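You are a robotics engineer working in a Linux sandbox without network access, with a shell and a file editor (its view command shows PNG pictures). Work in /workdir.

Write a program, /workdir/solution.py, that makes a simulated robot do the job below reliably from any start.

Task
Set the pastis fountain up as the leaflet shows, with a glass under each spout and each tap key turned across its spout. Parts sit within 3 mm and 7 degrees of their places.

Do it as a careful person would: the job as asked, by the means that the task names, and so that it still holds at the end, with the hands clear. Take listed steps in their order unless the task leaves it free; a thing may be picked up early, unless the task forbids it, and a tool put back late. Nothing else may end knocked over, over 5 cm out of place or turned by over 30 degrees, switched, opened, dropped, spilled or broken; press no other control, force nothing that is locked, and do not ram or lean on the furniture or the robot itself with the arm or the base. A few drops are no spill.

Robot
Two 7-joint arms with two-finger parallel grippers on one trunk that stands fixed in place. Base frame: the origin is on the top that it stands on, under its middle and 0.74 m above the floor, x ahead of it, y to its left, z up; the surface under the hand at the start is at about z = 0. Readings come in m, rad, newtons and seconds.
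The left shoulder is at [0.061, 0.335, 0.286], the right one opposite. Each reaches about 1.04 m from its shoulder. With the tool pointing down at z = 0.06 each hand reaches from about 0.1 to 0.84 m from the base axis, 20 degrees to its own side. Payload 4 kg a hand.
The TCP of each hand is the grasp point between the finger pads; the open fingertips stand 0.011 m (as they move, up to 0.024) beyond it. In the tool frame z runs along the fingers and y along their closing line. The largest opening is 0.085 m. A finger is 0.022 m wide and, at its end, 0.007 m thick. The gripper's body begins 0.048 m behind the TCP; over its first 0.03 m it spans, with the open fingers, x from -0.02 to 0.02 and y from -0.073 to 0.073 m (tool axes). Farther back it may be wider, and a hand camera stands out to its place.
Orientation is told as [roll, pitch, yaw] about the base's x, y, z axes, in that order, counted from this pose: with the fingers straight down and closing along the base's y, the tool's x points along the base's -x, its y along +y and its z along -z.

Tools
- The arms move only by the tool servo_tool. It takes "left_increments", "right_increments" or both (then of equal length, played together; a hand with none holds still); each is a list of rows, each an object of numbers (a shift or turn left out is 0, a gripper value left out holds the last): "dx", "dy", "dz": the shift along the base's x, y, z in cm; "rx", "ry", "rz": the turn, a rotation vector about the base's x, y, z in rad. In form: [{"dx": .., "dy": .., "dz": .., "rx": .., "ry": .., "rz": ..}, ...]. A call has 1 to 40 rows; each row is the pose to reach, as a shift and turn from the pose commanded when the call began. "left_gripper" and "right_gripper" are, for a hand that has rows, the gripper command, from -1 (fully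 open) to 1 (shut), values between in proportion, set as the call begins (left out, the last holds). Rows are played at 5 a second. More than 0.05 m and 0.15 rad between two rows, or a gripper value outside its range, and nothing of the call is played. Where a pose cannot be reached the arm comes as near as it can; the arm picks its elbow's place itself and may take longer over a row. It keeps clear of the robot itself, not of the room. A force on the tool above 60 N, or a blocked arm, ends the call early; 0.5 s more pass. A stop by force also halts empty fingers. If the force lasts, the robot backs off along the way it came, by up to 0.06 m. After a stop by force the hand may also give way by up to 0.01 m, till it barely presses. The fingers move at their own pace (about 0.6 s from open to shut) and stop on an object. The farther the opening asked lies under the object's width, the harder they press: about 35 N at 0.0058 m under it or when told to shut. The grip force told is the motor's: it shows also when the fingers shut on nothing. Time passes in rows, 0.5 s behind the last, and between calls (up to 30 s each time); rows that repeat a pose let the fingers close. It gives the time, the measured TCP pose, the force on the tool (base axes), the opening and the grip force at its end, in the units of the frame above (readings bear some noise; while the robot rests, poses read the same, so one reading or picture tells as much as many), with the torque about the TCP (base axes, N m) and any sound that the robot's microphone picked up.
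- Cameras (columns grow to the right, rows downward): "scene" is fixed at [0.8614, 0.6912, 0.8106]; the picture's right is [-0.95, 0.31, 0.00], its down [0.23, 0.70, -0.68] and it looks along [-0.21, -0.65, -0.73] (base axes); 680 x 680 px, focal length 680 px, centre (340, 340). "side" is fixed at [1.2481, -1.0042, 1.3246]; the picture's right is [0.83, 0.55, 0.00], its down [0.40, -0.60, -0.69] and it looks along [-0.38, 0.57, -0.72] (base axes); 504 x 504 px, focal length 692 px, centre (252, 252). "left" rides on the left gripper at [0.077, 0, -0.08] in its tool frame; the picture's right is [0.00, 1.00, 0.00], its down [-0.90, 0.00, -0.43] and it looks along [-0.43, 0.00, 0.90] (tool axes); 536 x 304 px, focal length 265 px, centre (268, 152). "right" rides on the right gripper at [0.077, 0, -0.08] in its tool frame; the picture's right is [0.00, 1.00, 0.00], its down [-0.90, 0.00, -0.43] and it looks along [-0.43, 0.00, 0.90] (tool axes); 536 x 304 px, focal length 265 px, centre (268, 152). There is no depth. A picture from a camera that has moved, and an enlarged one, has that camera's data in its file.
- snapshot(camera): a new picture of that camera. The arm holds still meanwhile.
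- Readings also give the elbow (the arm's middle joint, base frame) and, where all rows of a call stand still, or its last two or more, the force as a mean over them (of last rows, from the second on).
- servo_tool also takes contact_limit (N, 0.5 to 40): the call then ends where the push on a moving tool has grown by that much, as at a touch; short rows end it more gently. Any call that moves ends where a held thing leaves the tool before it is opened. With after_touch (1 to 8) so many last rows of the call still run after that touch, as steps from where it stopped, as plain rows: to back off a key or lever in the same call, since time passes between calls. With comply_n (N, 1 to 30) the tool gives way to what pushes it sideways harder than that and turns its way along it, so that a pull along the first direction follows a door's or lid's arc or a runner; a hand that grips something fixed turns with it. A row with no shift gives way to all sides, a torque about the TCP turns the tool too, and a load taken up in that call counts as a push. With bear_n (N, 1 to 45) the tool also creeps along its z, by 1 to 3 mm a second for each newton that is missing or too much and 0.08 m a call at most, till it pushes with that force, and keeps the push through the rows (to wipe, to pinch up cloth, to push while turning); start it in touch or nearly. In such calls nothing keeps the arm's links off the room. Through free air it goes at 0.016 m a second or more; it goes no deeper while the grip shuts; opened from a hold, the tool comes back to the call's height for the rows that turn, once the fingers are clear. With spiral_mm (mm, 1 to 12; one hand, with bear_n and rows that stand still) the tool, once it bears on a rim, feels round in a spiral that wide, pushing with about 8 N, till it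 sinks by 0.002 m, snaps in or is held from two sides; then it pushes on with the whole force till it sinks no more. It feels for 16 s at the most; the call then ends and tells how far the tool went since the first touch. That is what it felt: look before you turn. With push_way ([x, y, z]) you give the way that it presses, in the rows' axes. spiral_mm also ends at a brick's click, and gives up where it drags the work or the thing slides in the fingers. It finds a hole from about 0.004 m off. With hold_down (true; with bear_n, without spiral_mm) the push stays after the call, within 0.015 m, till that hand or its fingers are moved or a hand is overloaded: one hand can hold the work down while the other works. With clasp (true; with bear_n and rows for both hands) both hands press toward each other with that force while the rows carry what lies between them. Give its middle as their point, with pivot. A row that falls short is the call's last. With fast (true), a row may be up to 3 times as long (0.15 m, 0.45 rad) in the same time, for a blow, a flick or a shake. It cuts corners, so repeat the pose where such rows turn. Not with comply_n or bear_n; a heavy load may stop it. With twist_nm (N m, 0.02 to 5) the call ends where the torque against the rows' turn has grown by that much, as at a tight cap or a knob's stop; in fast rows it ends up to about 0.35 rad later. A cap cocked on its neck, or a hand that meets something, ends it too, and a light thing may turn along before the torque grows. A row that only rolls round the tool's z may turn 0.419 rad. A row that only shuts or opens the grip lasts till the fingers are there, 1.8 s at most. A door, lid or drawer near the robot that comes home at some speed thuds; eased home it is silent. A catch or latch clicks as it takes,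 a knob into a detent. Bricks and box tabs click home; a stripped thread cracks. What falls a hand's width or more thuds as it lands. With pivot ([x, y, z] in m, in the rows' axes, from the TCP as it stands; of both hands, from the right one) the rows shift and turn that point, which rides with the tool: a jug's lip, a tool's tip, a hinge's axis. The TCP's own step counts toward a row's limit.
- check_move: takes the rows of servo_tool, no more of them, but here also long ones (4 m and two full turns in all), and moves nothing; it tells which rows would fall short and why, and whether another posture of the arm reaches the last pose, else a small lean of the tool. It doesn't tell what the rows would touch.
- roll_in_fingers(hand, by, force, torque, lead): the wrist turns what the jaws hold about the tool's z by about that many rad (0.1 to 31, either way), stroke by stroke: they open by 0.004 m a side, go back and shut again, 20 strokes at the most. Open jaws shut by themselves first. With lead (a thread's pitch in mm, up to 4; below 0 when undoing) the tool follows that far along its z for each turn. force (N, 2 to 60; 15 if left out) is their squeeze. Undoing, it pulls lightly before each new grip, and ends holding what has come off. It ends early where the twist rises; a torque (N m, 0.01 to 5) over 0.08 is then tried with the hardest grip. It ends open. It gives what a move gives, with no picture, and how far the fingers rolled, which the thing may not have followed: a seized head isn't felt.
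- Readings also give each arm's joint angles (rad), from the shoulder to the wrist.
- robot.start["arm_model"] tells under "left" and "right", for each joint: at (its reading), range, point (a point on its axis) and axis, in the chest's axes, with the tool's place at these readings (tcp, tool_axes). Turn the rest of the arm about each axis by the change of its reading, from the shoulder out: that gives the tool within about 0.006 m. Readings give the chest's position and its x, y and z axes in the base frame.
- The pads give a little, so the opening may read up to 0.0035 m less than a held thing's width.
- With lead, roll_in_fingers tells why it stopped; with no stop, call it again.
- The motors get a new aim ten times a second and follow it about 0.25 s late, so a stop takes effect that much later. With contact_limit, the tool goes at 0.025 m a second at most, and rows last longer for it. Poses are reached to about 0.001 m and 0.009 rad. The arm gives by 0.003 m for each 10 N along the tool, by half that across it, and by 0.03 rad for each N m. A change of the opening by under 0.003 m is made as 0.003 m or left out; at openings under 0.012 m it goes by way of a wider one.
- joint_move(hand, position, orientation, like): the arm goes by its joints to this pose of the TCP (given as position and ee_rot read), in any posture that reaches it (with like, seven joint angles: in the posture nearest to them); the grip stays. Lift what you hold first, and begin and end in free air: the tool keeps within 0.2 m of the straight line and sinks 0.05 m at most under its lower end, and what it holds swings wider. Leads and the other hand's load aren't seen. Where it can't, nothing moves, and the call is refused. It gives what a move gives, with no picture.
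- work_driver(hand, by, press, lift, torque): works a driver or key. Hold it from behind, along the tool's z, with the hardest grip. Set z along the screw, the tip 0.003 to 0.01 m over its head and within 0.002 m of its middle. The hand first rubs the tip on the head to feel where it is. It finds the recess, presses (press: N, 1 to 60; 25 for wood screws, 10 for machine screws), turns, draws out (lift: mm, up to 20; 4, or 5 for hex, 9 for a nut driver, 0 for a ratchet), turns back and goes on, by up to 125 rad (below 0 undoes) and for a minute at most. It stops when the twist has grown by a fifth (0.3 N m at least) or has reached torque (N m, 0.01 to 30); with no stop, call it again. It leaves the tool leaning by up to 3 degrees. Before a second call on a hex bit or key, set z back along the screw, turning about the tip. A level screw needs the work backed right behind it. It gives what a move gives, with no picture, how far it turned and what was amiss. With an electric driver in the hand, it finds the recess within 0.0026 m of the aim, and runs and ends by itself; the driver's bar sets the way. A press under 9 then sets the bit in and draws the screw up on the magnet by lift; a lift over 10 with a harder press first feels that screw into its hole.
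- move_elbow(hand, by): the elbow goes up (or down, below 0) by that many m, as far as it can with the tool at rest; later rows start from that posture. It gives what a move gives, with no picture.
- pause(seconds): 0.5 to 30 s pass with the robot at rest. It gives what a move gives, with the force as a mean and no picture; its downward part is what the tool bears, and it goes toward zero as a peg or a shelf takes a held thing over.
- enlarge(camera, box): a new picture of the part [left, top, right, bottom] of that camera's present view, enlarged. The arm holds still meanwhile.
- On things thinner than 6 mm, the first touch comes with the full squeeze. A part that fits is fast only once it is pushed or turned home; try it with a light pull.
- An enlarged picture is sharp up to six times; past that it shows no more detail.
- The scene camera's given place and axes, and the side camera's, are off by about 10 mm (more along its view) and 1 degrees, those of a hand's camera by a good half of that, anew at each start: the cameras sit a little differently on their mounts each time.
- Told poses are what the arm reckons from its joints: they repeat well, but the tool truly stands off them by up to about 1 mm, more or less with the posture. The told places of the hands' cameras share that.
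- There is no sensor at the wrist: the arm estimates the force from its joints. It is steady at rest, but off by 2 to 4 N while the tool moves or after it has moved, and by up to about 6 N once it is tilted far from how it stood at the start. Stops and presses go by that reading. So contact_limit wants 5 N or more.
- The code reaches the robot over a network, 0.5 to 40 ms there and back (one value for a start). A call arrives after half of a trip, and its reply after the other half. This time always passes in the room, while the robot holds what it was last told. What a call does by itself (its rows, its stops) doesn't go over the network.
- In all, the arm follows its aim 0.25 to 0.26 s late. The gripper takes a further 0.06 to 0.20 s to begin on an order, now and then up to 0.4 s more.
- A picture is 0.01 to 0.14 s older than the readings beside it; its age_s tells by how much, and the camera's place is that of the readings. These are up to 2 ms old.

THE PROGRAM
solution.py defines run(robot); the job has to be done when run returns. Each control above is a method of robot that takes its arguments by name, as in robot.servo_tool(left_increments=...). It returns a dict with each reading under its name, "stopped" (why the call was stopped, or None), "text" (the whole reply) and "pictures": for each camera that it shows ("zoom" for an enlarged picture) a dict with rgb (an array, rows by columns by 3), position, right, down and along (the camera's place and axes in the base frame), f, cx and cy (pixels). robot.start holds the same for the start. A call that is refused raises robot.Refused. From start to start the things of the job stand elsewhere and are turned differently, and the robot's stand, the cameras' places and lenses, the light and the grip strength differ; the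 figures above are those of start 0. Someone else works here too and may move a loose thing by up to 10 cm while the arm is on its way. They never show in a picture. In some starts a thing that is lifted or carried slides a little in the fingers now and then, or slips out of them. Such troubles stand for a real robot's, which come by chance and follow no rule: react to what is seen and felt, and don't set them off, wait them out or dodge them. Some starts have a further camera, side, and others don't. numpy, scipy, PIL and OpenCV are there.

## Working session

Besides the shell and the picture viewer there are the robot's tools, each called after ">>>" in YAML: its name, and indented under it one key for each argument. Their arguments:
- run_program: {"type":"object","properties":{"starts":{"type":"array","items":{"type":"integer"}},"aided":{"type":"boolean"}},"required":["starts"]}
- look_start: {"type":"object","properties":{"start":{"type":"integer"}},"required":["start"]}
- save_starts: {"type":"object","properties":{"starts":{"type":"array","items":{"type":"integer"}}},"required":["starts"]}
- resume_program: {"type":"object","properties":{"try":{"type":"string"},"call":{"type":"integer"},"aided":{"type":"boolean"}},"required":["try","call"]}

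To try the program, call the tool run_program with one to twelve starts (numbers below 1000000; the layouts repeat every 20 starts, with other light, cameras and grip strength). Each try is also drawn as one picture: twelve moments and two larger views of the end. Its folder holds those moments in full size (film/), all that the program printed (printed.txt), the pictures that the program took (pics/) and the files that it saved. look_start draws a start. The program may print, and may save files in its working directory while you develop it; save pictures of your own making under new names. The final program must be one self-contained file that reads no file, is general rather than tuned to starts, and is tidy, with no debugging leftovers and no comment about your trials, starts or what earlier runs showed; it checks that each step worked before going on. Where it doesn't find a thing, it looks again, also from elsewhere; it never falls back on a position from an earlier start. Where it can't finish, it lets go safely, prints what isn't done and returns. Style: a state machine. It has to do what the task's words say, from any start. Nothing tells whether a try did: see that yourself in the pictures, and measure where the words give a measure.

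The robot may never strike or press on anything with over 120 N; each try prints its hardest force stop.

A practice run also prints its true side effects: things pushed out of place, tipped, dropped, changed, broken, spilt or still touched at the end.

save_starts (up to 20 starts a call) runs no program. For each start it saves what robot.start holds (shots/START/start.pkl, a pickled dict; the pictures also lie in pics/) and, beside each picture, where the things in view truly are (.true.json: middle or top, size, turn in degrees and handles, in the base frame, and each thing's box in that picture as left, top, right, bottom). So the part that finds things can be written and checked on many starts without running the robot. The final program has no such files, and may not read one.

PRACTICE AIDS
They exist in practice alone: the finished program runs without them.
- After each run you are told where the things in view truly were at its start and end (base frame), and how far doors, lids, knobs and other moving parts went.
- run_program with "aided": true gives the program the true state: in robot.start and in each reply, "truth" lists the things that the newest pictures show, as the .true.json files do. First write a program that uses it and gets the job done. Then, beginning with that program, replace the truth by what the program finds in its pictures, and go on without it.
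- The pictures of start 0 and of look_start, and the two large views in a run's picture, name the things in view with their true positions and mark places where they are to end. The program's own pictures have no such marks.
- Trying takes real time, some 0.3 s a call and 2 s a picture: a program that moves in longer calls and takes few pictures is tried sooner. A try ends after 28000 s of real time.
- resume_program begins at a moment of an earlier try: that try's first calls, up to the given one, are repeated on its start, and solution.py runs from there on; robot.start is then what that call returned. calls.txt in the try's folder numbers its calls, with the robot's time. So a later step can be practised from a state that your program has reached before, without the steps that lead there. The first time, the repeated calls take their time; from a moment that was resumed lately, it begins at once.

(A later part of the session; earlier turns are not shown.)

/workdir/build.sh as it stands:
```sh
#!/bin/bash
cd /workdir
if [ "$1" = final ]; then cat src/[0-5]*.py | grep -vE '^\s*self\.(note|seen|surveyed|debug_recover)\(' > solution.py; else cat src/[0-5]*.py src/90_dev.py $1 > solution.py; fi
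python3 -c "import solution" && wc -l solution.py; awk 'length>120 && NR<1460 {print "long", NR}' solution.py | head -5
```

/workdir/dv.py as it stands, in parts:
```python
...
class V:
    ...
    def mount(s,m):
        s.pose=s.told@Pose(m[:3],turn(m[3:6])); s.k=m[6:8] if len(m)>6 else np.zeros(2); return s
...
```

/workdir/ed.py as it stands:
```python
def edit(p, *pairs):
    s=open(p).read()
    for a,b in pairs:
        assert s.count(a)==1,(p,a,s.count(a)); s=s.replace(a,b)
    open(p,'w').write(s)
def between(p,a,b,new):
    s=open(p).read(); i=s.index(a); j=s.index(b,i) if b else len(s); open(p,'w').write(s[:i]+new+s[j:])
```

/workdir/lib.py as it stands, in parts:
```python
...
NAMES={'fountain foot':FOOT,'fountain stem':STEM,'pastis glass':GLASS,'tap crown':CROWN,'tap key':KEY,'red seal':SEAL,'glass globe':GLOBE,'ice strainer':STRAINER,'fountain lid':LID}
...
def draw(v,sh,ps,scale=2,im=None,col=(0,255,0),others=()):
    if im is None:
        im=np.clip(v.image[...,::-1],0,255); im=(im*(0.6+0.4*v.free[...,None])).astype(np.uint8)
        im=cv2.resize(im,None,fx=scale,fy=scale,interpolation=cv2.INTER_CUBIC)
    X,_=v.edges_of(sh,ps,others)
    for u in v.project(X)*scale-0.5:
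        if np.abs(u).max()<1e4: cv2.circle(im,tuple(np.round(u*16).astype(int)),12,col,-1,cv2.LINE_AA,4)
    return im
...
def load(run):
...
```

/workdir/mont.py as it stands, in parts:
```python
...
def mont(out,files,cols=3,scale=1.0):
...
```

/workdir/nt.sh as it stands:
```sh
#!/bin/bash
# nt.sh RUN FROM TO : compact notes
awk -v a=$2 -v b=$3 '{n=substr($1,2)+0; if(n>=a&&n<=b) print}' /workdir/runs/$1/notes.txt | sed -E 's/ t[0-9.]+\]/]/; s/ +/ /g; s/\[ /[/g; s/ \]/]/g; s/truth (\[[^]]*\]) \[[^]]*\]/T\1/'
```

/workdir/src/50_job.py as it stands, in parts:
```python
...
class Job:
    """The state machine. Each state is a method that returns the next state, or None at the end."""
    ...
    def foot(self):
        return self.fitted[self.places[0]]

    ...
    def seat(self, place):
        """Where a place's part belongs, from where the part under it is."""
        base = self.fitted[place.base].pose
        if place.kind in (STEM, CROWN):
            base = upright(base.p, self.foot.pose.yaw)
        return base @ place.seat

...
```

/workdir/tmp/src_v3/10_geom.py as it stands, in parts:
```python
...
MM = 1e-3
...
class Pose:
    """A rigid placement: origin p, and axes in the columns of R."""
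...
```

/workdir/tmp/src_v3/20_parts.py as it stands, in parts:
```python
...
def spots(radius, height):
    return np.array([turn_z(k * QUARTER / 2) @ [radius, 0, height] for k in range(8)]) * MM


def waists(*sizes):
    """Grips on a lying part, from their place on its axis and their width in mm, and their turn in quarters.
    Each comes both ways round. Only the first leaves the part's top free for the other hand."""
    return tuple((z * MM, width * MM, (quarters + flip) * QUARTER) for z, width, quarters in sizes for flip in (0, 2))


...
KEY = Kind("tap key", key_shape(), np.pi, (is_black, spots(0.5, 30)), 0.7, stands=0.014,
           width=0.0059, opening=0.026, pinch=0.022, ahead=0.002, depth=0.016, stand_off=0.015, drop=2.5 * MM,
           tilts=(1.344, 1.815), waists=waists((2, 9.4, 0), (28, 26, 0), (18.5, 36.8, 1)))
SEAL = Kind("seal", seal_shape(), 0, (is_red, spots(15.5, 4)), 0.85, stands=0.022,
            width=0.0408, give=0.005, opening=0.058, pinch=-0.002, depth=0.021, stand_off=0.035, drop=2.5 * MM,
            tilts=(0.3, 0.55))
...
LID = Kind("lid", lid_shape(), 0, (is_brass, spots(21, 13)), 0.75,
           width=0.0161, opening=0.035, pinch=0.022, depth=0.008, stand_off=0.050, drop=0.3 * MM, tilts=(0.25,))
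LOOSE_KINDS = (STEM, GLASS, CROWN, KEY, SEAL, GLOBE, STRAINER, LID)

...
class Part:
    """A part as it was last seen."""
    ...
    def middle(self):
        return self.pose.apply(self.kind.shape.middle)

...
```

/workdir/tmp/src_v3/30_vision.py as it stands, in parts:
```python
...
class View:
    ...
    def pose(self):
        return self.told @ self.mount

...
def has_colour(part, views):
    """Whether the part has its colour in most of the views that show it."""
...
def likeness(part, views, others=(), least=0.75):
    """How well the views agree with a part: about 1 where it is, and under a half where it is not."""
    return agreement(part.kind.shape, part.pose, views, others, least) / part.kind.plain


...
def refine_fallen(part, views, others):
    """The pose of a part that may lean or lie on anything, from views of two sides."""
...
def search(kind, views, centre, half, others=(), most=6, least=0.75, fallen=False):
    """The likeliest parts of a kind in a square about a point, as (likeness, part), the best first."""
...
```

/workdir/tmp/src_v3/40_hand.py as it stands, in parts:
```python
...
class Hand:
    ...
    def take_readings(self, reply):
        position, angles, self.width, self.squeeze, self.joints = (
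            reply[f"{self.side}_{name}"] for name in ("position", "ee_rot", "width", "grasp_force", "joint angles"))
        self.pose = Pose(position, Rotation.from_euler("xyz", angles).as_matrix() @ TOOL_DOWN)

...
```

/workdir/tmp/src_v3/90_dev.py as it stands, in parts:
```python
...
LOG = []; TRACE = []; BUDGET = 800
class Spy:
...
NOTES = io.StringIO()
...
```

>>> run_program:
  starts: [118,119,120,121,122]

```text
start 118: the program ran to its end; ended at 613 s after 410 calls; force stops 0; side effects: none; picture: runs/039_start118/film.png
truly, at the start (base frame, m): fountain foot middle [0.584, 0.036, 0.021], turned 92.0 degrees; fountain stem middle [0.687, -0.15, 0.063], turned 91.0 degrees; pastis glass middle [0.491, 0.404, 0.049], turned 87.0 degrees; pastis glass middle [0.689, -0.328, 0.049], turned 91.0 degrees; pastis glass middle [0.688, -0.238, 0.049], turned 91.0 degrees; pastis glass middle [0.581, 0.4, 0.049], turned 87.0 degrees; tap crown middle [0.545, -0.19, 0.035], turned 91.0 degrees; tap key middle [0.701, 0.399, 0.033], turned 87.0 degrees; tap key middle [0.606, -0.324, 0.033], turned 91.0 degrees; tap key middle [0.546, -0.325, 0.033], turned 91.0 degrees; tap key middle [0.668, 0.341, 0.033], turned 87.0 degrees; red seal middle [0.476, -0.315, 0.025], turned 91.0 degrees; glass globe middle [0.509, 0.268, 0.067], turned 87.0 degrees; ice strainer middle [0.62, 0.228, 0.033], turned 87.0 degrees; fountain lid middle [0.7, 0.268, 0.03], turned 87.0 degrees; fountain leaflet middle [0.296, -0.118, 0.133], turned 81.0 degrees
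truly, at the end (base frame, m): fountain foot middle [0.584, 0.036, 0.021], turned 92.0 degrees; fountain stem middle [0.585, 0.037, 0.071], turned 91.0 degrees; pastis glass middle [0.526, 0.091, 0.053], turned 42.0 degrees; pastis glass middle [0.529, -0.022, 0.053], turned 91.0 degrees; pastis glass middle [0.643, -0.019, 0.053], turned 91.0 degrees; pastis glass middle [0.639, 0.094, 0.053], turned 110.0 degrees; tap crown middle [0.585, 0.036, 0.131], turned 92.0 degrees; tap key middle [0.541, 0.077, 0.135], turned 46.0 degrees; tap key middle [0.628, -0.005, 0.135], turned 47.0 degrees; tap key middle [0.544, -0.007, 0.135], turned 137.0 degrees; tap key middle [0.626, 0.08, 0.135], turned 137.0 degrees; red seal middle [0.585, 0.037, 0.136], turned 90.0 degrees; glass globe middle [0.584, 0.036, 0.193], turned 87.0 degrees; ice strainer middle [0.584, 0.036, 0.241], turned 87.0 degrees; fountain lid middle [0.584, 0.036, 0.271], turned 87.0 degrees; dark fountain parts board middle [0.591, 0.309, 0.015], turned 87.0 degrees
SHIFT globe [0.5085 0.269  0.0119] -> [0.5615 0.3463 0.012 ] beside glass [0.4909 0.4049 0.012 ] room -0.008 131
The fountain is set up.

start 119: the program ran to its end; ended at 833 s after 512 calls; force stops 0; side effects: none; picture: runs/039_start119/film.png
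truly, at the start (base frame, m): fountain foot middle [0.579, 0.055, 0.021], turned 86.0 degrees; fountain stem middle [0.698, -0.144, 0.063], turned 90.0 degrees; pastis glass middle [0.451, 0.433, 0.049], turned 89.0 degrees; pastis glass middle [0.698, -0.322, 0.049], turned 90.0 degrees; pastis glass middle [0.698, -0.232, 0.049], turned 90.0 degrees; pastis glass middle [0.541, 0.432, 0.049], turned 89.0 degrees; tap crown middle [0.555, -0.182, 0.035], turned 90.0 degrees; tap key middle [0.661, 0.436, 0.033], turned 89.0 degrees; tap key middle [0.615, -0.317, 0.033], turned 90.0 degrees; tap key middle [0.555, -0.317, 0.033], turned 90.0 degrees; tap key middle [0.63, 0.376, 0.033], turned 89.0 degrees; red seal middle [0.485, -0.307, 0.025], turned 90.0 degrees; glass globe middle [0.474, 0.298, 0.067], turned 89.0 degrees; ice strainer middle [0.586, 0.262, 0.033], turned 89.0 degrees; fountain lid middle [0.665, 0.305, 0.03], turned 89.0 degrees; fountain leaflet middle [0.315, -0.164, 0.133], turned 90.0 degrees
truly, at the end (base frame, m): fountain foot middle [0.579, 0.055, 0.021], turned 86.0 degrees; fountain stem middle [0.579, 0.054, 0.071], turned 86.0 degrees; pastis glass middle [0.64, 0.107, 0.053], turned 89.0 degrees; pastis glass middle [0.519, 0.003, 0.053], turned 90.0 degrees; pastis glass middle [0.632, -0.005, 0.053], turned 90.0 degrees; pastis glass middle [0.527, 0.115, 0.053], turned 112.0 degrees; tap crown middle [0.579, 0.054, 0.131], turned 86.0 degrees; tap key middle [0.54, 0.1, 0.135], turned 41.0 degrees; tap key middle [0.618, 0.009, 0.135], turned 41.0 degrees; tap key middle [0.533, 0.015, 0.135], turned 132.0 degrees; tap key middle [0.624, 0.093, 0.135], turned 132.0 degrees; red seal middle [0.579, 0.055, 0.136],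 turned 89.0 degrees; glass globe middle [0.579, 0.055, 0.193], turned 85.0 degrees; ice strainer middle [0.579, 0.055, 0.241], turned 88.0 degrees; fountain lid middle [0.579, 0.055, 0.271], turned 90.0 degrees; dark fountain parts board middle [0.554, 0.342, 0.015], turned 89.0 degrees
SHIFT globe [0.4746 0.2966 0.012 ] -> [0.5571 0.3492 0.012 ] beside tap key [0.6305 0.3755 0.014 ] room -0.017 211
   |245| stopped in row 9 (left hand): the force on the tool changed by as much as was asked; the commanded pose now lies on the row's line, as far along as the tool got
SHIFT strainer [0.5863 0.2607 0.0119] -> [0.5836 0.3581 0.012 ] beside tap key [0.6305 0.3755 0.014 ] room -0.005 248
   |259| stopped in row 8 (left hand): the force on the tool changed by as much as was asked; the commanded pose now lies on the row's line, as far along as the tool got
grasp: the fingers met something beside the tap key
   at call 259
   |418| stopped in row 3 (left hand): the held thing left the tool; the commanded pose is now the measured one
grasp: the globe has left the fingers
   at call 418
The fountain is set up.

start 120: the program ran to its end; ended at 854 s after 533 calls; force stops 0; side effects: none; picture: runs/039_start120/film.png
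truly, at the start (base frame, m): fountain foot middle [0.583, 0.046, 0.021], turned 81.0 degrees; fountain stem middle [0.698, -0.144, 0.063], turned 90.0 degrees; pastis glass middle [0.507, 0.435, 0.049], turned 86.0 degrees; pastis glass middle [0.698, -0.322, 0.049], turned 90.0 degrees; pastis glass middle [0.698, -0.232, 0.049], turned 90.0 degrees; pastis glass middle [0.596, 0.429, 0.049], turned 86.0 degrees; tap crown middle [0.555, -0.182, 0.035], turned 90.0 degrees; tap key middle [0.716, 0.425, 0.033], turned 86.0 degrees; tap key middle [0.615, -0.317, 0.033], turned 90.0 degrees; tap key middle [0.555, -0.317, 0.033], turned 90.0 degrees; tap key middle [0.682, 0.367, 0.033], turned 86.0 degrees; red seal middle [0.485, -0.307, 0.025], turned 90.0 degrees; glass globe middle [0.522, 0.299, 0.067], turned 86.0 degrees; ice strainer middle [0.631, 0.256, 0.033], turned 86.0 degrees; fountain lid middle [0.712, 0.294, 0.03], turned 86.0 degrees; fountain leaflet middle [0.302, -0.111, 0.133], turned 91.0 degrees
truly, at the end (base frame, m): fountain foot middle [0.583, 0.046, 0.021], turned 81.0 degrees; fountain stem middle [0.583, 0.046, 0.071], turned 81.0 degrees; pastis glass middle [0.647, 0.093, 0.053], turned 44.0 degrees; pastis glass middle [0.518, -0.001, 0.053], turned 90.0 degrees; pastis glass middle [0.631, -0.019, 0.053], turned 90.0 degrees; pastis glass middle [0.536, 0.111, 0.053], turned 111.0 degrees; tap crown middle [0.583, 0.046, 0.131], turned 81.0 degrees; tap key middle [0.548, 0.094, 0.135], turned 36.0 degrees; tap key middle [0.618, -0.003, 0.135], turned 36.0 degrees; tap key middle [0.535, 0.011, 0.135], turned 128.0 degrees; tap key middle [0.632, 0.081, 0.135], turned 126.0 degrees; red seal middle [0.583, 0.046, 0.136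], turned 90.0 degrees; glass globe middle [0.584, 0.045, 0.193], turned 79.0 degrees; ice strainer middle [0.584, 0.045, 0.241], turned 153.0 degrees; fountain lid middle [0.583, 0.046, 0.271], turned 85.0 degrees; dark fountain parts board middle [0.605, 0.338, 0.015], turned 86.0 degrees
SHIFT globe [0.5227 0.298  0.012 ] -> [0.5755 0.3755 0.012 ] beside glass [0.5077 0.4343 0.012 ] room -0.009 153
SHIFT globe [0.5753 0.3767 0.012 ] -> [0.5982 0.3442 0.012 ] beside tap key [0.6836 0.367  0.014 ] room -0.017 231
descend: the globe is not where it was
   at call 381
verify: the strainer is not on its seat
   at call 460
The fountain is set up.

start 121: the program ran to its end; ended at 918 s after 545 calls; force stops 0; side effects: none; picture: runs/039_start121/film.png
truly, at the start (base frame, m): fountain foot middle [0.583, 0.038, 0.021], turned 92.0 degrees; fountain stem middle [0.697, -0.154, 0.063], turned 88.0 degrees; pastis glass middle [0.507, 0.422, 0.049], turned 84.0 degrees; pastis glass middle [0.691, -0.332, 0.049], turned 88.0 degrees; pastis glass middle [0.694, -0.242, 0.049], turned 88.0 degrees; pastis glass middle [0.597, 0.413, 0.049], turned 84.0 degrees; tap crown middle [0.553, -0.188, 0.035], turned 88.0 degrees; tap key middle [0.717, 0.405, 0.033], turned 84.0 degrees; tap key middle [0.608, -0.325, 0.033], turned 88.0 degrees; tap key middle [0.548, -0.322, 0.033], turned 88.0 degrees; tap key middle [0.681, 0.349, 0.033], turned 84.0 degrees; red seal middle [0.479, -0.31, 0.025], turned 88.0 degrees; glass globe middle [0.518, 0.285, 0.067], turned 84.0 degrees; ice strainer middle [0.626, 0.239, 0.033], turned 84.0 degrees; fountain lid middle [0.708, 0.274, 0.03], turned 84.0 degrees; fountain leaflet middle [0.277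, -0.101, 0.133], turned 80.0 degrees
truly, at the end (base frame, m): fountain foot middle [0.583, 0.038, 0.021], turned 92.0 degrees; fountain stem middle [0.583, 0.038, 0.071], turned 91.0 degrees; pastis glass middle [0.525, 0.093, 0.053], turned 39.0 degrees; pastis glass middle [0.529, -0.02, 0.053], turned 91.0 degrees; pastis glass middle [0.641, -0.017, 0.053], turned 92.0 degrees; pastis glass middle [0.637, 0.096, 0.053], turned 107.0 degrees; tap crown middle [0.583, 0.038, 0.131], turned 92.0 degrees; tap key middle [0.539, 0.079, 0.135], turned 47.0 degrees; tap key middle [0.627, -0.003, 0.135], turned 47.0 degrees; tap key middle [0.543, -0.006, 0.135], turned -44.0 degrees; tap key middle [0.623, 0.082, 0.135], turned 137.0 degrees; red seal middle [0.583, 0.038, 0.136], turned 87.0 degrees; glass globe middle [0.583, 0.038, 0.193], turned 84.0 degrees; ice strainer middle [0.583, 0.037, 0.241], turned 85.0 degrees; fountain lid middle [0.583, 0.036, 0.271], turned 84.0 degrees; dark fountain parts board middle [0.604, 0.322, 0.015], turned 84.0 degrees
SHIFT globe [0.519  0.2827 0.0119] -> [0.5768 0.3598 0.012 ] beside glass [0.5086 0.4187 0.012 ] room -0.009 130
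SHIFT globe [0.5774 0.3593 0.012 ] -> [0.5953 0.3265 0.012 ] beside tap key [0.682  0.3459 0.014 ] room -0.017 224
SHIFT strainer [0.6269 0.237  0.0119] -> [0.6346 0.3335 0.012 ] beside tap key [0.682  0.3459 0.014 ] room -0.006 261
   |272| stopped in row 7 (left hand): the force on the tool changed by as much as was asked; the commanded pose now lies on the row's line, as far along as the tool got
grasp: the fingers met something beside the tap key
   at call 272
   |310| stopped in row 3 (left hand): the held thing left the tool; the commanded pose is now the measured one
grasp: the tap key has left the fingers
   at call 310
   |353| stopped in row 4 (right hand): the held thing left the tool; the commanded pose is now the measured one
carry: the tap key has left the fingers
   at call 353
The fountain is set up.

start 122: the program ran to its end; ended at 1234 s after 586 calls; force stops 0; side effects: none; picture: runs/039_start122/film.png
truly, at the start (base frame, m): fountain foot middle [0.575, 0.05, 0.021], turned 90.0 degrees; fountain stem middle [0.693, -0.154, 0.063], turned 89.0 degrees; pastis glass middle [0.449, 0.428, 0.049], turned 87.0 degrees; pastis glass middle [0.691, -0.332, 0.049], turned 89.0 degrees; pastis glass middle [0.692, -0.242, 0.049], turned 89.0 degrees; pastis glass middle [0.539, 0.423, 0.049], turned 87.0 degrees; tap crown middle [0.55, -0.19, 0.035], turned 89.0 degrees; tap key middle [0.659, 0.422, 0.033], turned 87.0 degrees; tap key middle [0.608, -0.326, 0.033], turned 89.0 degrees; tap key middle [0.548, -0.325, 0.033], turned 89.0 degrees; tap key middle [0.626, 0.363, 0.033], turned 87.0 degrees; red seal middle [0.478, -0.314, 0.025], turned 89.0 degrees; glass globe middle [0.467, 0.292, 0.067], turned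 87.0 degrees; ice strainer middle [0.577, 0.251, 0.033], turned 87.0 degrees; fountain lid middle [0.657, 0.291, 0.03], turned 87.0 degrees; fountain leaflet middle [0.282, -0.124, 0.133], turned 94.0 degrees
truly, at the end (base frame, m): fountain foot middle [0.575, 0.05, 0.021], turned 90.0 degrees; fountain stem middle [0.575, 0.05, 0.071], turned 90.0 degrees; pastis glass middle [0.632, 0.106, 0.053], turned 47.0 degrees; pastis glass middle [0.519, -0.006, 0.053], turned 89.0 degrees; pastis glass middle [0.632, -0.007, 0.053], turned 90.0 degrees; pastis glass middle [0.519, 0.106, 0.053], turned 110.0 degrees; tap crown middle [0.575, 0.05, 0.131], turned 90.0 degrees; tap key middle [0.533, 0.092, 0.135], turned 45.0 degrees; tap key middle [0.617, 0.008, 0.135], turned 45.0 degrees; tap key middle [0.533, 0.008, 0.135], turned 136.0 degrees; tap key middle [0.617, 0.093, 0.135], turned 135.0 degrees; red seal middle [0.575, 0.05, 0.136], turned 85.0 degrees; glass globe middle [0.575, 0.05, 0.193], turned 87.0 degrees; ice strainer middle [0.575, 0.05, 0.241], turned 84.0 degrees; fountain lid middle [0.698, 0.195, 0.017], turned 120.0 degrees; dark fountain parts board middle [0.549, 0.333, 0.015], turned 87.0 degrees
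SHIFT globe [0.4652 0.2927 0.012 ] -> [0.5181 0.3698 0.012 ] beside glass [0.4477 0.4285 0.012 ] room -0.009 159
SHIFT globe [0.5181 0.37   0.012 ] -> [0.5557 0.4128 0.012 ] beside tap key [0.6247 0.3643 0.014 ] room -0.017 231
   |267| stopped in row 3 (left hand): the held thing left the tool; the commanded pose is now the measured one
grasp: the tap key has left the fingers
   at call 267
   |452| heard: thud
   |452| stopped in row 15 (left hand): the held thing left the tool; the commanded pose is now the measured one
carry: the lid has left the fingers
   at call 452
hunt: the lid is not found
   at call 471
hunt: the lid is not found
   at call 509
hunt: the lid is not found
   at call 548
hunt: the lid is not found
   at call 583
Not done: lid
```

```bash
cd /workdir; ./nt.sh 039_start122 440 520 | sed -E 's/np.float64//g; s/array//g' | cut -c1-170; ls runs/039_start122/pics | awk -F_ '$1>=452 && $1<=475' | grep png; ls runs/039_start122/film; ./nt.sh 039_start120 440 480 | cut -c1-170
```

```text
[441] check strainer 1.02 [0.5741 0.0504 0.2195] 0.4 t0.2 moved [0.01 0.14 -0.35] [0.1 0.1 -0.]
[442] approach lid lid True
[443] examine lid 1.16 [0.656 0.2916 0.012] 0.0 t0.0
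[446] examine lid 1.09 [0.6558 0.2918 0.012] 0.0 t0.0
[450] load lid 1.08 [0.656 0.292 0.0119] 0.1 t0.3 moved [0.18 0.47 0.03] [-0.1 0. -0.]
[452] recover at [0.6503 0.2723 0.327] 0.0119 0.0
[471] recover at [0.5723 0.0115 0.3056] 0.0853 0.2
[475] check glass 1.25 [0.6313 0.1069 0.016] 0.1 t0.2 moved [0.76 -0.53 0.07] [-0.2 -0. 0.]
[476] check glass 1.2 [0.5181 0.1048 0.0157] 0.0 t1.2 moved [0.7 -2.4 -0.27] [-1.2 -0.2 -0.1]
[477] check crown 0.84 [0.5743 0.0508 0.1077] 0.5 t0.1 moved [-0.96 -0.17 -0.32] [-0.1 0.1 0.3]
[478] check tap key 1.18 [0.6168 0.0941 0.1159] 135.5 t0.4 moved [0.46 0.34 0.] [-0.1 -0.4 -0.]
[479] check tap key 1.21 [0.5326 0.0916 0.1159] -134.6 t1.5 moved [1.14 -1.4 -0.] [-1. -1.1 -0.1]
[482] check glass 1.25 [0.519 -0.0055 0.0166] 0.0 t0.2 moved [1.34 0.42 0.59] [0.2 -0.1 -0.1]
[483] check glass 1.18 [0.6324 -0.0068 0.0168] -0.0 t0.2 moved [1.62 -1.09 0.82] [0.2 -0.2 -0.2]
[484] check crown 0.9 [0.5753 0.0506 0.1082] 0.3 t0.1 moved [0.03 -0.44 0.22] [0. -0.1 0.2]
[485] check tap key 1.16 [0.5342 0.0091 0.1159] -44.3 t1.3 moved [1.08 1.01 -0.] [0.7 -1.1 0.4]
[486] check tap key 1.14 [0.6183 0.0081 0.1159] 44.3 t0.9 moved [0.31 -0.43 0.01] [-0.4 -0.8 -1.]
[495] study lid 0.34 [0.6934 0.1944 0.0199] -178.0 t22.6
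[509] recover at [0.591 0.0149 0.306] 0.0853 0.0
[514] check glass 1.24 [0.6312 0.107 0.0158] 0.1 t0.2 moved [0.67 -0.47 -0.17] [-0.2 -0.1 -0.]
[515] check glass 1.21 [0.518 0.105 0.0156] 0.0 t1.2 moved [0.58 -2.24 -0.4] [-1.1 -0.3 -0.1]
[516] check crown 0.84 [0.5741 0.0509 0.1077] 0.5 t0.1 moved [-1.15 -0.12 -0.29] [-0.1 0. 0.3]
[517] check tap key 1.19 [0.6166 0.0941 0.1159] 135.5 t0.4 moved [0.48 0.35 0.] [-0.1 -0.4 -0.]
[518] check tap key 1.24 [0.5324 0.0917 0.1159] -134.7 t1.6 moved [1.13 -1.4 -0.] [-1.1 -1.2 -0.2]
455_zoom.png
457_zoom.png
459_zoom.png
463_zoom.png
465_zoom.png
469_zoom.png
473_zoom.png
00_0s.png
01_48s.png
02_101s.png
03_144s.png
04_204s.png
05_260s.png
06_365s.png
07_473s.png
08_664s.png
09_940s.png
10_1048s.png
11_1234s.png
[440] check globe 1.03 [0.5853 0.0446 0.1379] 81.1 t0.1 moved [0.79 -0.24 0.01] [-0. -0. -0.]
[441] approach strainer strainer True
[442] examine strainer 1.16 [0.6319 0.2552 0.012] 0.0 t0.0
[445] examine strainer 1.13 [0.6321 0.2551 0.0119] 0.0 t0.0
[449] load strainer 1.07 [0.6321 0.2548 0.0119] -0.1 t0.3 moved [0.04 -0.3 -0.19] [-0.2 0.2 -0.]
[452] sight globe 1.06 [0.5853 0.0448 0.1379] 81.1 t0.0 moved [0.05 0.11 -0.02] [-0. 0. 0.]
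[454] load strainer 1.05 [0.5849 0.0452 0.2622] -0.1 t0.1 moved [0.27 0.48 -0.59] [0.2 -0.1 -0.]
[456] load strainer 1.07 [0.5848 0.045 0.2506] -0.1 t0.1 moved [0.08 0. -0.02] [-0. -0.1 -0.]
[457] insert [-0.4998 -0.1723 -0.3452]
[460] check strainer 0.86 [0.5854 0.046 0.2166] 81.1 t1.6 moved [0.13 1.19 -3.28] [0. 1.6 -0.]
[460] recover at [0.5835 0.0447 0.3052] 0.0724 0.0
[464] check glass 1.22 [0.5378 0.1092 0.0161] 81.4 t0.2 moved [0.87 0.11 0.09] [-0.1 -0.1 -0.1]
[465] check glass 1.24 [0.6485 0.0923 0.0167] 81.5 t0.0 moved [-0.33 -0.03 0.78] [-0. -0. 0.]
[466] check crown 0.87 [0.5847 0.0445 0.108] 81.0 t0.1 moved [2.4 -0.81 0.02] [-0.1 0. -0.4]
[467] check tap key 1.25 [0.5495 0.0915 0.1159] -143.7 t1.7 moved [0.13 -1.48 -0.01] [-1.6 -0.6 0.3]
[468] check tap key 1.15 [0.6333 0.0792 0.1159] 126.0 t0.8 moved [0.1 -0.58 0.] [-0.8 0.1 -0.1]
[471] check glass 1.22 [0.5172 -0.0015 0.0162] 81.5 t0.3 moved [-3.02 1.31 0.2] [0.3 -0.1 0.]
[472] check glass 1.27 [0.6297 -0.0196 0.0167] 81.4 t0.2 moved [-2.35 -0.07 0.68] [0.1 -0.1 -0.]
[473] check crown 0.93 [0.5822 0.0445 0.1078] 81.0 t0.1 moved [-0.07 -0.81 -0.2] [-0.1 0. -0.5]
[474] check tap key 1.12 [0.534 0.0107 0.1159] -52.6 t0.8 moved [0.4 1.53 -0.] [0.8 -0.3 1.5]
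[475] check tap key 1.17 [0.6175 -0.0036 0.1159] 35.8 t0.6 moved [0.06 0.48 0.01] [-0.4 -0.5 -0.2]
[477] approach strainer strainer True
[478] examine strainer 0.84 [0.5847 0.044 0.2166] 81.1 t1.6
```

View /workdir/runs/039_start122/film.png

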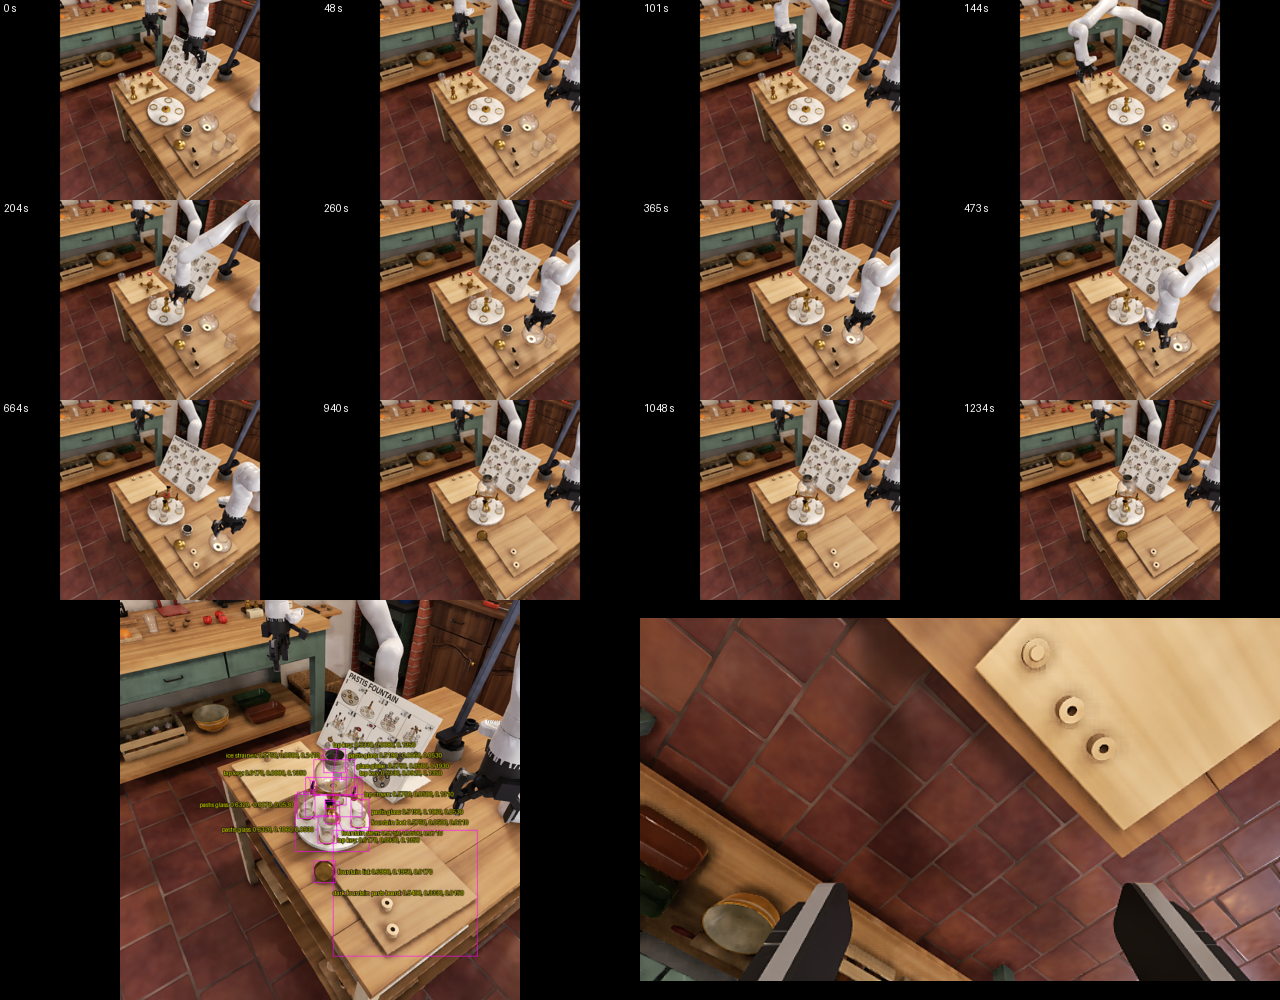

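```bash
cd /workdir; cat > tmp/v1.py <<'E'
from lib import *
L=load('039_start122')
ims=[]
for l in L:
    if l['tag']=='study' and l['call']>452:
        print(l['call'],l['score'],l['pose'].p)
        if len(ims)<4:
            for v in l['views']: ims.append(np.clip(v.image[...,::-1],0,255).astype(np.uint8))
cv2.imwrite('tmp/lid_up.png',np.vstack([np.hstack(ims[i:i+2]) for i in range(0,len(ims),2)]))
E
python3 tmp/v1.py; cat mont.py | head -20
```

```text
495 0.34375733187446894 [0.6934 0.1944 0.0199]
534 0.3324664619614462 [0.6947 0.1941 0.0168]
import sys,cv2,numpy as np
def mont(out,files,cols=3,scale=1.0):
    ims=[cv2.imread(f) if isinstance(f,str) else f for f in files]
    h=max(i.shape[0] for i in ims); w=max(i.shape[1] for i in ims)
    rows=(len(ims)+cols-1)//cols
    M=np.zeros((rows*h,cols*w,3),np.uint8)
    for k,i in enumerate(ims):
        r,c=divmod(k,cols); M[r*h:r*h+i.shape[0],c*w:c*w+i.shape[1]]=i
        if isinstance(files[k],str): cv2.putText(M,files[k].split('/')[-1][:-4],(c*w+3,r*h+14),0,0.5,(0,255,255),1)
    if scale!=1: M=cv2.resize(M,None,fx=scale,fy=scale,interpolation=cv2.INTER_AREA if scale<1 else cv2.INTER_CUBIC)
    cv2.imwrite(out,M)
if __name__=='__main__':
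    mont(sys.argv[1],sys.argv[4:],int(sys.argv[2]),float(sys.argv[3]))
```

View /workdir/tmp/lid_up.png

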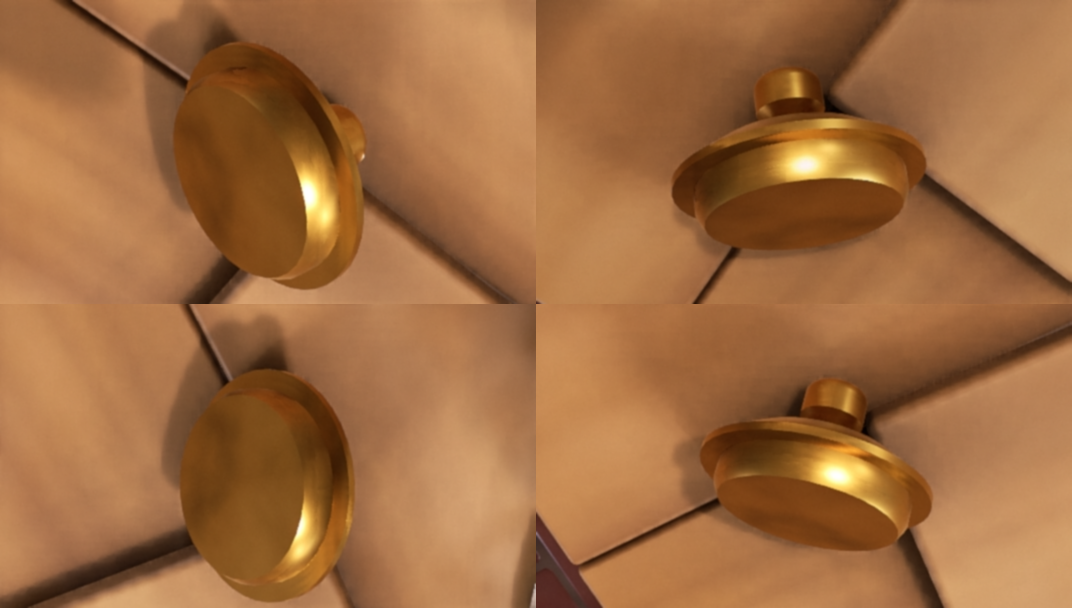

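>>> save_starts:
  starts: [122]

```text
shots/122: start.pkl, pics/000_scene.true.json, pics/000_right.true.json, pics/000_left.true.json, pics/000_side.true.json
```

```bash
cd /workdir; cat > tmp/edit6.py <<'E'
from ed import *
edit('src/20_parts.py',
("stand_off=0.050, drop=0.3 * MM, tilts=(0.25,))","stand_off=0.050, drop=0.3 * MM,\n           tilts=(0.25, 2.3), waists=waists((8.5, 58, 0)))"))
E
python3 tmp/edit6.py; cat > tmp/v2.py <<'E'
from lib import *
L=load('039_start122')
for l in L:
    if l['call']>452 and l['call']<540:
        if l['tag']=='survey':
            t=time.time(); f=search(LID,l['views'],l['centre'],0.14,l['others'],4,fallen=True)
            print(l['call'],l['centre'],[(round(s,2),p.middle.round(3),round(p.pose.tilt,2)) for s,p in f[:2]],round(time.time()-t,1))
            if f and f[0][0]>0.5: best=f[0][1]
        if l['tag']=='study':
            p=Part(LID,refine_fallen(best,l['views'],l['others'])); print('study',likeness(p,l['views']),has_colour(p,l['views']),p.middle,p.pose.tilt,p.bottom)
            mont('tmp/lid_up.png',[draw(v,LID.shape,p.pose,1) for v in l['views']],2)
E
python3 tmp/v2.py; ls tmp/*.py; sed -n 452,456p runs/039_start122/calls.txt
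```

```text
457 [0.6503 0.2723 0.    ] [(np.float64(0.86), array([0.697, 0.196, 0.016]), np.float64(2.31)), (np.float64(0.51), array([0.714, 0.206, 0.016]), np.float64(2.28))] 31.0
461 [ 0.5741  0.3408 -0.    ] [(np.float64(0.76), array([0.697, 0.196, 0.016]), np.float64(2.31)), (np.float64(0.46), array([0.712, 0.262, 0.032]), np.float64(2.31))] 27.7
466 [ 0.5741 -0.2392 -0.    ] [(np.float64(0.33), array([ 0.457, -0.368,  0.012]), np.float64(2.28)), (np.float64(0.32), array([ 0.472, -0.368,  0.012]), np.float64(2.29))] 28.6
471 [ 0.5741  0.0508 -0.    ] [(np.float64(0.4), array([0.696, 0.196, 0.016]), np.float64(2.28)), (np.float64(0.39), array([0.689, 0.187, 0.025]), np.float64(2.29))] 28.7
491 [0.6503 0.2723 0.    ] [(np.float64(0.91), array([0.697, 0.197, 0.015]), np.float64(2.29)), (np.float64(0.52), array([0.723, 0.368, 0.027]), np.float64(2.3))] 26.4
study 1.048603852612831 True [0.6967 0.1959 0.0164] 2.3279037442024153 [0.6967 0.1959 0.0001]
499 [ 0.5741  0.3408 -0.    ] [(np.float64(0.56), array([0.698, 0.196, 0.015]), np.float64(2.3)), (np.float64(0.55), array([0.688, 0.201, 0.029]), np.float64(2.25))] 20.8
504 [ 0.5741 -0.2392 -0.    ] [(np.float64(0.53), array([ 0.484, -0.367,  0.015]), np.float64(2.2)), (np.float64(0.51), array([ 0.505, -0.367,  0.015]), np.float64(2.21))] 24.5
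509 [ 0.5741  0.0508 -0.    ] [(np.float64(0.38), array([ 0.718, -0.074,  0.028]), np.float64(2.28)), (np.float64(0.36), array([ 0.718, -0.063,  0.033]), np.float64(2.3))] 21.6
530 [0.6503 0.2723 0.    ] [(np.float64(0.95), array([0.697, 0.196, 0.016]), np.float64(2.29)), (np.float64(0.6), array([0.711, 0.205, 0.036]), np.float64(2.28))] 21.9
study 1.0638202025387942 True [0.6967 0.1956 0.0165] 2.3206515177263354 [0.6967 0.1956 0.0003]
538 [ 0.5741  0.3408 -0.    ] [(np.float64(0.59), array([0.722, 0.372, 0.031]), np.float64(2.31)), (np.float64(0.53), array([0.698, 0.197, 0.016]), np.float64(2.3))] 24.0
tmp/50_job_old.py
tmp/92_seal.py
tmp/93_seat.py
tmp/94_falls.py
tmp/95_lean.py
tmp/96_flat.py
tmp/97_cal.py
tmp/98_shift.py
tmp/c1.py
tmp/c2.py
tmp/c3.py
tmp/dry.py
tmp/dry2.py
tmp/e1.py
tmp/e2.py
tmp/e3.py
tmp/e4.py
tmp/e5.py
tmp/edit1.py
tmp/edit2.py
tmp/edit3.py
tmp/edit4.py
tmp/edit5.py
tmp/edit6.py
tmp/final_v1.py
tmp/final_v2.py
tmp/final_v3.py
tmp/fp.py
tmp/held.py
tmp/ik.py
tmp/k1.py
tmp/k10.py
tmp/k11.py
tmp/k12.py
tmp/k13.py
tmp/k14.py
tmp/k15.py
tmp/k16.py
tmp/k2.py
tmp/k3.py
tmp/k4.py
tmp/k5.py
tmp/k6.py
tmp/k7.py
tmp/k8.py
tmp/k9.py
tmp/l1.py
tmp/lg.py
tmp/lg2.py
tmp/mkheld.py
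tmp/moves.py
tmp/mv.py
tmp/r1.py
tmp/rf.py
tmp/rooms.py
tmp/sealw.py
tmp/slips.py
tmp/soft.py
tmp/solution_011.py
tmp/sq.py
tmp/sq2.py
tmp/sw.py
tmp/t1.py
tmp/t10.py
tmp/t11.py
tmp/t12.py
tmp/t13.py
tmp/t14.py
tmp/t2.py
tmp/t3.py
tmp/t4.py
tmp/t5.py
tmp/t6.py
tmp/t7.py
tmp/t8.py
tmp/t9.py
tmp/v1.py
tmp/v2.py
452 740.0 s servo_tool
453 741.0 s servo_tool
454 744.5 s servo_tool
455 744.6 s enlarge
456 748.9 s servo_tool
```

```bash
cd /workdir; cat tmp/92_seal.py | head -40; echo ------; cat tmp/94_falls.py | head -50
```

```text
def choose(s):
    part = next(p for p in s.loose if p.kind is SEAL); s.part = part
    s.place = next(p for p in s.places if p.kind is SEAL)
    s.approach(); hand = s.hand
    def tr():
        hand.look(part); t = [t for t in s.robot.truth if t['name'] == 'red seal'][0]
        return t['centre'], t['tilt']
    def trial(deeper, under, keep=False):
        hover = hand.aim; s.examine(part)
        g = s.nearest_grip(hand, part, hand.aim).raised(-deeper * MM)
        touch = hand.feel(g)
        hand.set_fingers(part.width - under * MM)
        hand.play([hand.aim] * 2); b = (round(hand.width / MM, 1), hand.squeeze)
        z = (hand.pose.p - g.p) / MM
        t0 = tr()
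        hand.play([hand.aim.raised(0.004)] * 2); c = (round(hand.width / MM, 1), hand.squeeze); t1 = tr()
        print(deeper, under, touch, z.round(1), b, c, t0, t1)
        if keep: return
        hand.play([hand.aim.raised(-0.004)] * 2)
        hand.set_fingers(part.opening)
        hand.go(hover)
    for deeper in (5, 4, 3, 2): trial(deeper, 4)
    trial(4, 4, True)
    spot = s.free_spot(hand); d = spot - part.pose.p
    down = hand.aim.shifted(d * [1, 1, 0]).raised(d[2] + 0.001)
    hand.go(hand.aim.raised(0.15), down.raised(0.15), down); hand.set_fingers(part.opening); hand.go(hand.aim.raised(0.03))
    part.pose = upright(spot); print('flat', tr())
    for deeper in (4, 3, 2, 1, 2, 3, 0): trial(deeper, 4)
Job.choose = choose
------

# dev: how do parts land?
RISE = {CROWN: 0.12, GLOBE: 0.15, STRAINER: 0.22, LID: 0.25, SEAL: 0.15}
def choose(s):
    rng = np.random.default_rng(int(abs(s.foot.pose.p[0]) * 1e6) + s.robot.n)
    todo = [k for k in RISE if any(p.kind is k for p in s.loose)]
    if not todo: return s.finish
    kind = todo[-1]; part = s.part = next(p for p in s.loose if p.kind is kind)
    s.place = next(p for p in s.places if p.kind is kind); origin = part.pose.p
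    top = RISE.pop(kind)
    s.approach(); s.grasp(); hand = s.hand
    length = rng.uniform(0.04, 0.18); rise = min(length, top - 0.025)
    a = hand.aim.raised(rise); b = a.shifted(unit((s.foot.pose.p - a.p) * [1, 1, 0]) * (length - rise))
    poses = hand.line(hand.aim, a, 0.025) + (hand.line(a, b, 0.025) if length > rise else [])
    hand.play(poses[:-3]); hand.load = None; hand.play(poses[-3:] + poses[-1:] * 6, kind.opening)
    hand.go(hand.aim.raised(max(0, 0.3 - hand.aim.p[2]))); hand.look_around()
    t = [(np.round((t['centre'] - origin) * 100).astype(int), t['tilt']) for t in s.robot.truth if NAMES.get(t['name']) is kind]
    print('FALL', kind.name, round(rise + 0.025, 2), round(length - rise, 2), t)
    return s.choose
choose.__name__ = 'choose'
Job.choose = choose
_run = run
def run(robot):
    import contextlib
    with contextlib.redirect_stdout(io.StringIO()) as out: _run(robot)
    open('falls.txt', 'w').write(out.getvalue())
```

```bash
cd /workdir; cat > tmp/mkresume.py <<'E'
# mkresume.py RUN START CALL : hook that restores the job as it was at a call where the load was lost
from lib import *
import sys,base64,zlib
run,start,call=sys.argv[1],sys.argv[2],int(sys.argv[3])
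st=pickle.load(open(f'shots/{start}/start.pkl','rb'))
st={k:v for k,v in st.items() if k not in('text','truth')}
st['pictures']={s:{**{k:v for k,v in st['pictures'][s].items() if k in('position','right','down','along','f','cx','cy')},'rgb':np.zeros_like(st['pictures'][s]['rgb'])} for s in('left','right')}
L=load(run); l=next(l for l in L if l['tag']=='survey' and l['call']>call)
surveys=[x for x in L if x['tag']=='survey'][:2]
mounts=[(x['views'][0].mount.p,x['views'][0].mount.R) for x in surveys]
parts=[(p.kind.name,p.pose.p,p.pose.R) for p in l['others']]
holders=[x['pose'].p for x in L if x['tag']=='examine' and x['kind'] in (KEY,SEAL) and x['call']<60 and x['score']>0.7]
blob=base64.b64encode(zlib.compress(pickle.dumps((st,mounts,parts,holders,l['centre'])))).decode()
open('tmp/99_resume.py','w').write(f'''
import base64, zlib
ST, MOUNTS, PARTS, HOLDERS, LOSTAT = pickle.loads(base64.b64decode("{blob}") and zlib.decompress(base64.b64decode("{blob}")))
def run(robot):
    spy = Spy(robot); spy.start = ST; job = Job(spy)
    kinds = {{k.name: k for k in NAMES.values()}}
    for hand, m in zip(job.hands, MOUNTS):
        hand.take_readings(robot.start); hand.aim = hand.pose; hand.mount = Pose(*m)
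    for name, p, R in PARTS:
        part = Part(kinds[name], Pose(p, R))
        places = [pl for pl in job.places if pl.kind is part.kind and pl not in job.fitted and (pl.base is None or pl.base in job.fitted)]
        places = [pl for pl in places if pl.base is None or np.linalg.norm(job.seat(pl).p - p) < 0.01]
        if places: job.fitted[places[0]] = part
        else: job.loose.append(part)
    job.foot_seen_by = {{h: job.foot.pose for h in job.hands}}
    job.holders = [p * [1, 1, 0] + spots(12, 30) for p in HOLDERS]
    job.lost = Pose(LOSTAT); job.resume = job.get_ready = job.choose
    try: job.run()
    except Exception: print(traceback.format_exc()[-700:])
    open('notes.txt', 'w').write(NOTES.getvalue()); pickle.dump(LOG, open('log.pkl', 'wb')); pickle.dump(TRACE, open('trace.pkl', 'wb'))
''')
E
python3 tmp/mkresume.py 039_start122 122 452; ./build.sh tmp/99_resume.py
```

```text
1702 solution.py
```

>>> resume_program:
  try: "039_start122"
  call: 453

```text
start 122: the program ran to its end; ended at 819 s after 20 calls; force stops 0; side effects: fountain lid is still touched; picture: runs/041_start122/film.png
truly, at the start (base frame, m): fountain foot middle [0.575, 0.05, 0.021], turned 90.0 degrees; fountain stem middle [0.693, -0.154, 0.063], turned 89.0 degrees; pastis glass middle [0.449, 0.428, 0.049], turned 87.0 degrees; pastis glass middle [0.691, -0.332, 0.049], turned 89.0 degrees; pastis glass middle [0.692, -0.242, 0.049], turned 89.0 degrees; pastis glass middle [0.539, 0.423, 0.049], turned 87.0 degrees; tap crown middle [0.55, -0.19, 0.035], turned 89.0 degrees; tap key middle [0.659, 0.422, 0.033], turned 87.0 degrees; tap key middle [0.608, -0.326, 0.033], turned 89.0 degrees; tap key middle [0.548, -0.325, 0.033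], turned 89.0 degrees; tap key middle [0.626, 0.363, 0.033], turned 87.0 degrees; red seal middle [0.478, -0.314, 0.025], turned 89.0 degrees; glass globe middle [0.467, 0.292, 0.067], turned 87.0 degrees; ice strainer middle [0.577, 0.251, 0.033], turned 87.0 degrees; fountain lid middle [0.657, 0.291, 0.03], turned 87.0 degrees; fountain leaflet middle [0.282, -0.124, 0.133], turned 94.0 degrees
truly, at the end (base frame, m): fountain foot middle [0.575, 0.05, 0.021], turned 90.0 degrees; fountain stem middle [0.575, 0.05, 0.071], turned 90.0 degrees; pastis glass middle [0.632, 0.106, 0.053], turned 47.0 degrees; pastis glass middle [0.519, -0.006, 0.053], turned 89.0 degrees; pastis glass middle [0.632, -0.007, 0.053], turned 90.0 degrees; pastis glass middle [0.519, 0.106, 0.053], turned 110.0 degrees; tap crown middle [0.575, 0.05, 0.131], turned 90.0 degrees; tap key middle [0.533, 0.092, 0.135], turned 45.0 degrees; tap key middle [0.617, 0.008, 0.135], turned 45.0 degrees; tap key middle [0.533, 0.008, 0.135], turned 136.0 degrees; tap key middle [0.617, 0.093, 0.135], turned 135.0 degrees; red seal middle [0.575, 0.05, 0.136], turned 85.0 degrees; glass globe middle [0.575, 0.05, 0.193], turned 87.0 degrees; ice strainer middle [0.575, 0.05, 0.241], turned 84.0 degrees; fountain lid middle [0.534, 0.201, 0.267], turned -172.0 degrees; dark fountain parts board middle [0.549, 0.333, 0.015], turned 87.0 degrees
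Traceback (most recent call last):
  File "solution.py", line 1700, in run
    try: job.run()
         ~~~~~~~^^
  File "solution.py", line 1037, in run
    state = state()
  File "solution.py", line 1436, in hand_over
    grip = self.nearest_grip(taker, offered, pointing_down(spot, np.pi))
  File "solution.py", line 1347, in nearest_grip
    return min(self.grips(hand, part), key=lambda grip: angle_between(grip, tool))
               ~~~~~~~~~~^^^^^^^^^^^^
  File "solution.py", line 1318, in grips
    waist = pose.apply(UP * part.waist[0])
                            ~~~~~~~~~~^^^
IndexError: tuple index out of range
```

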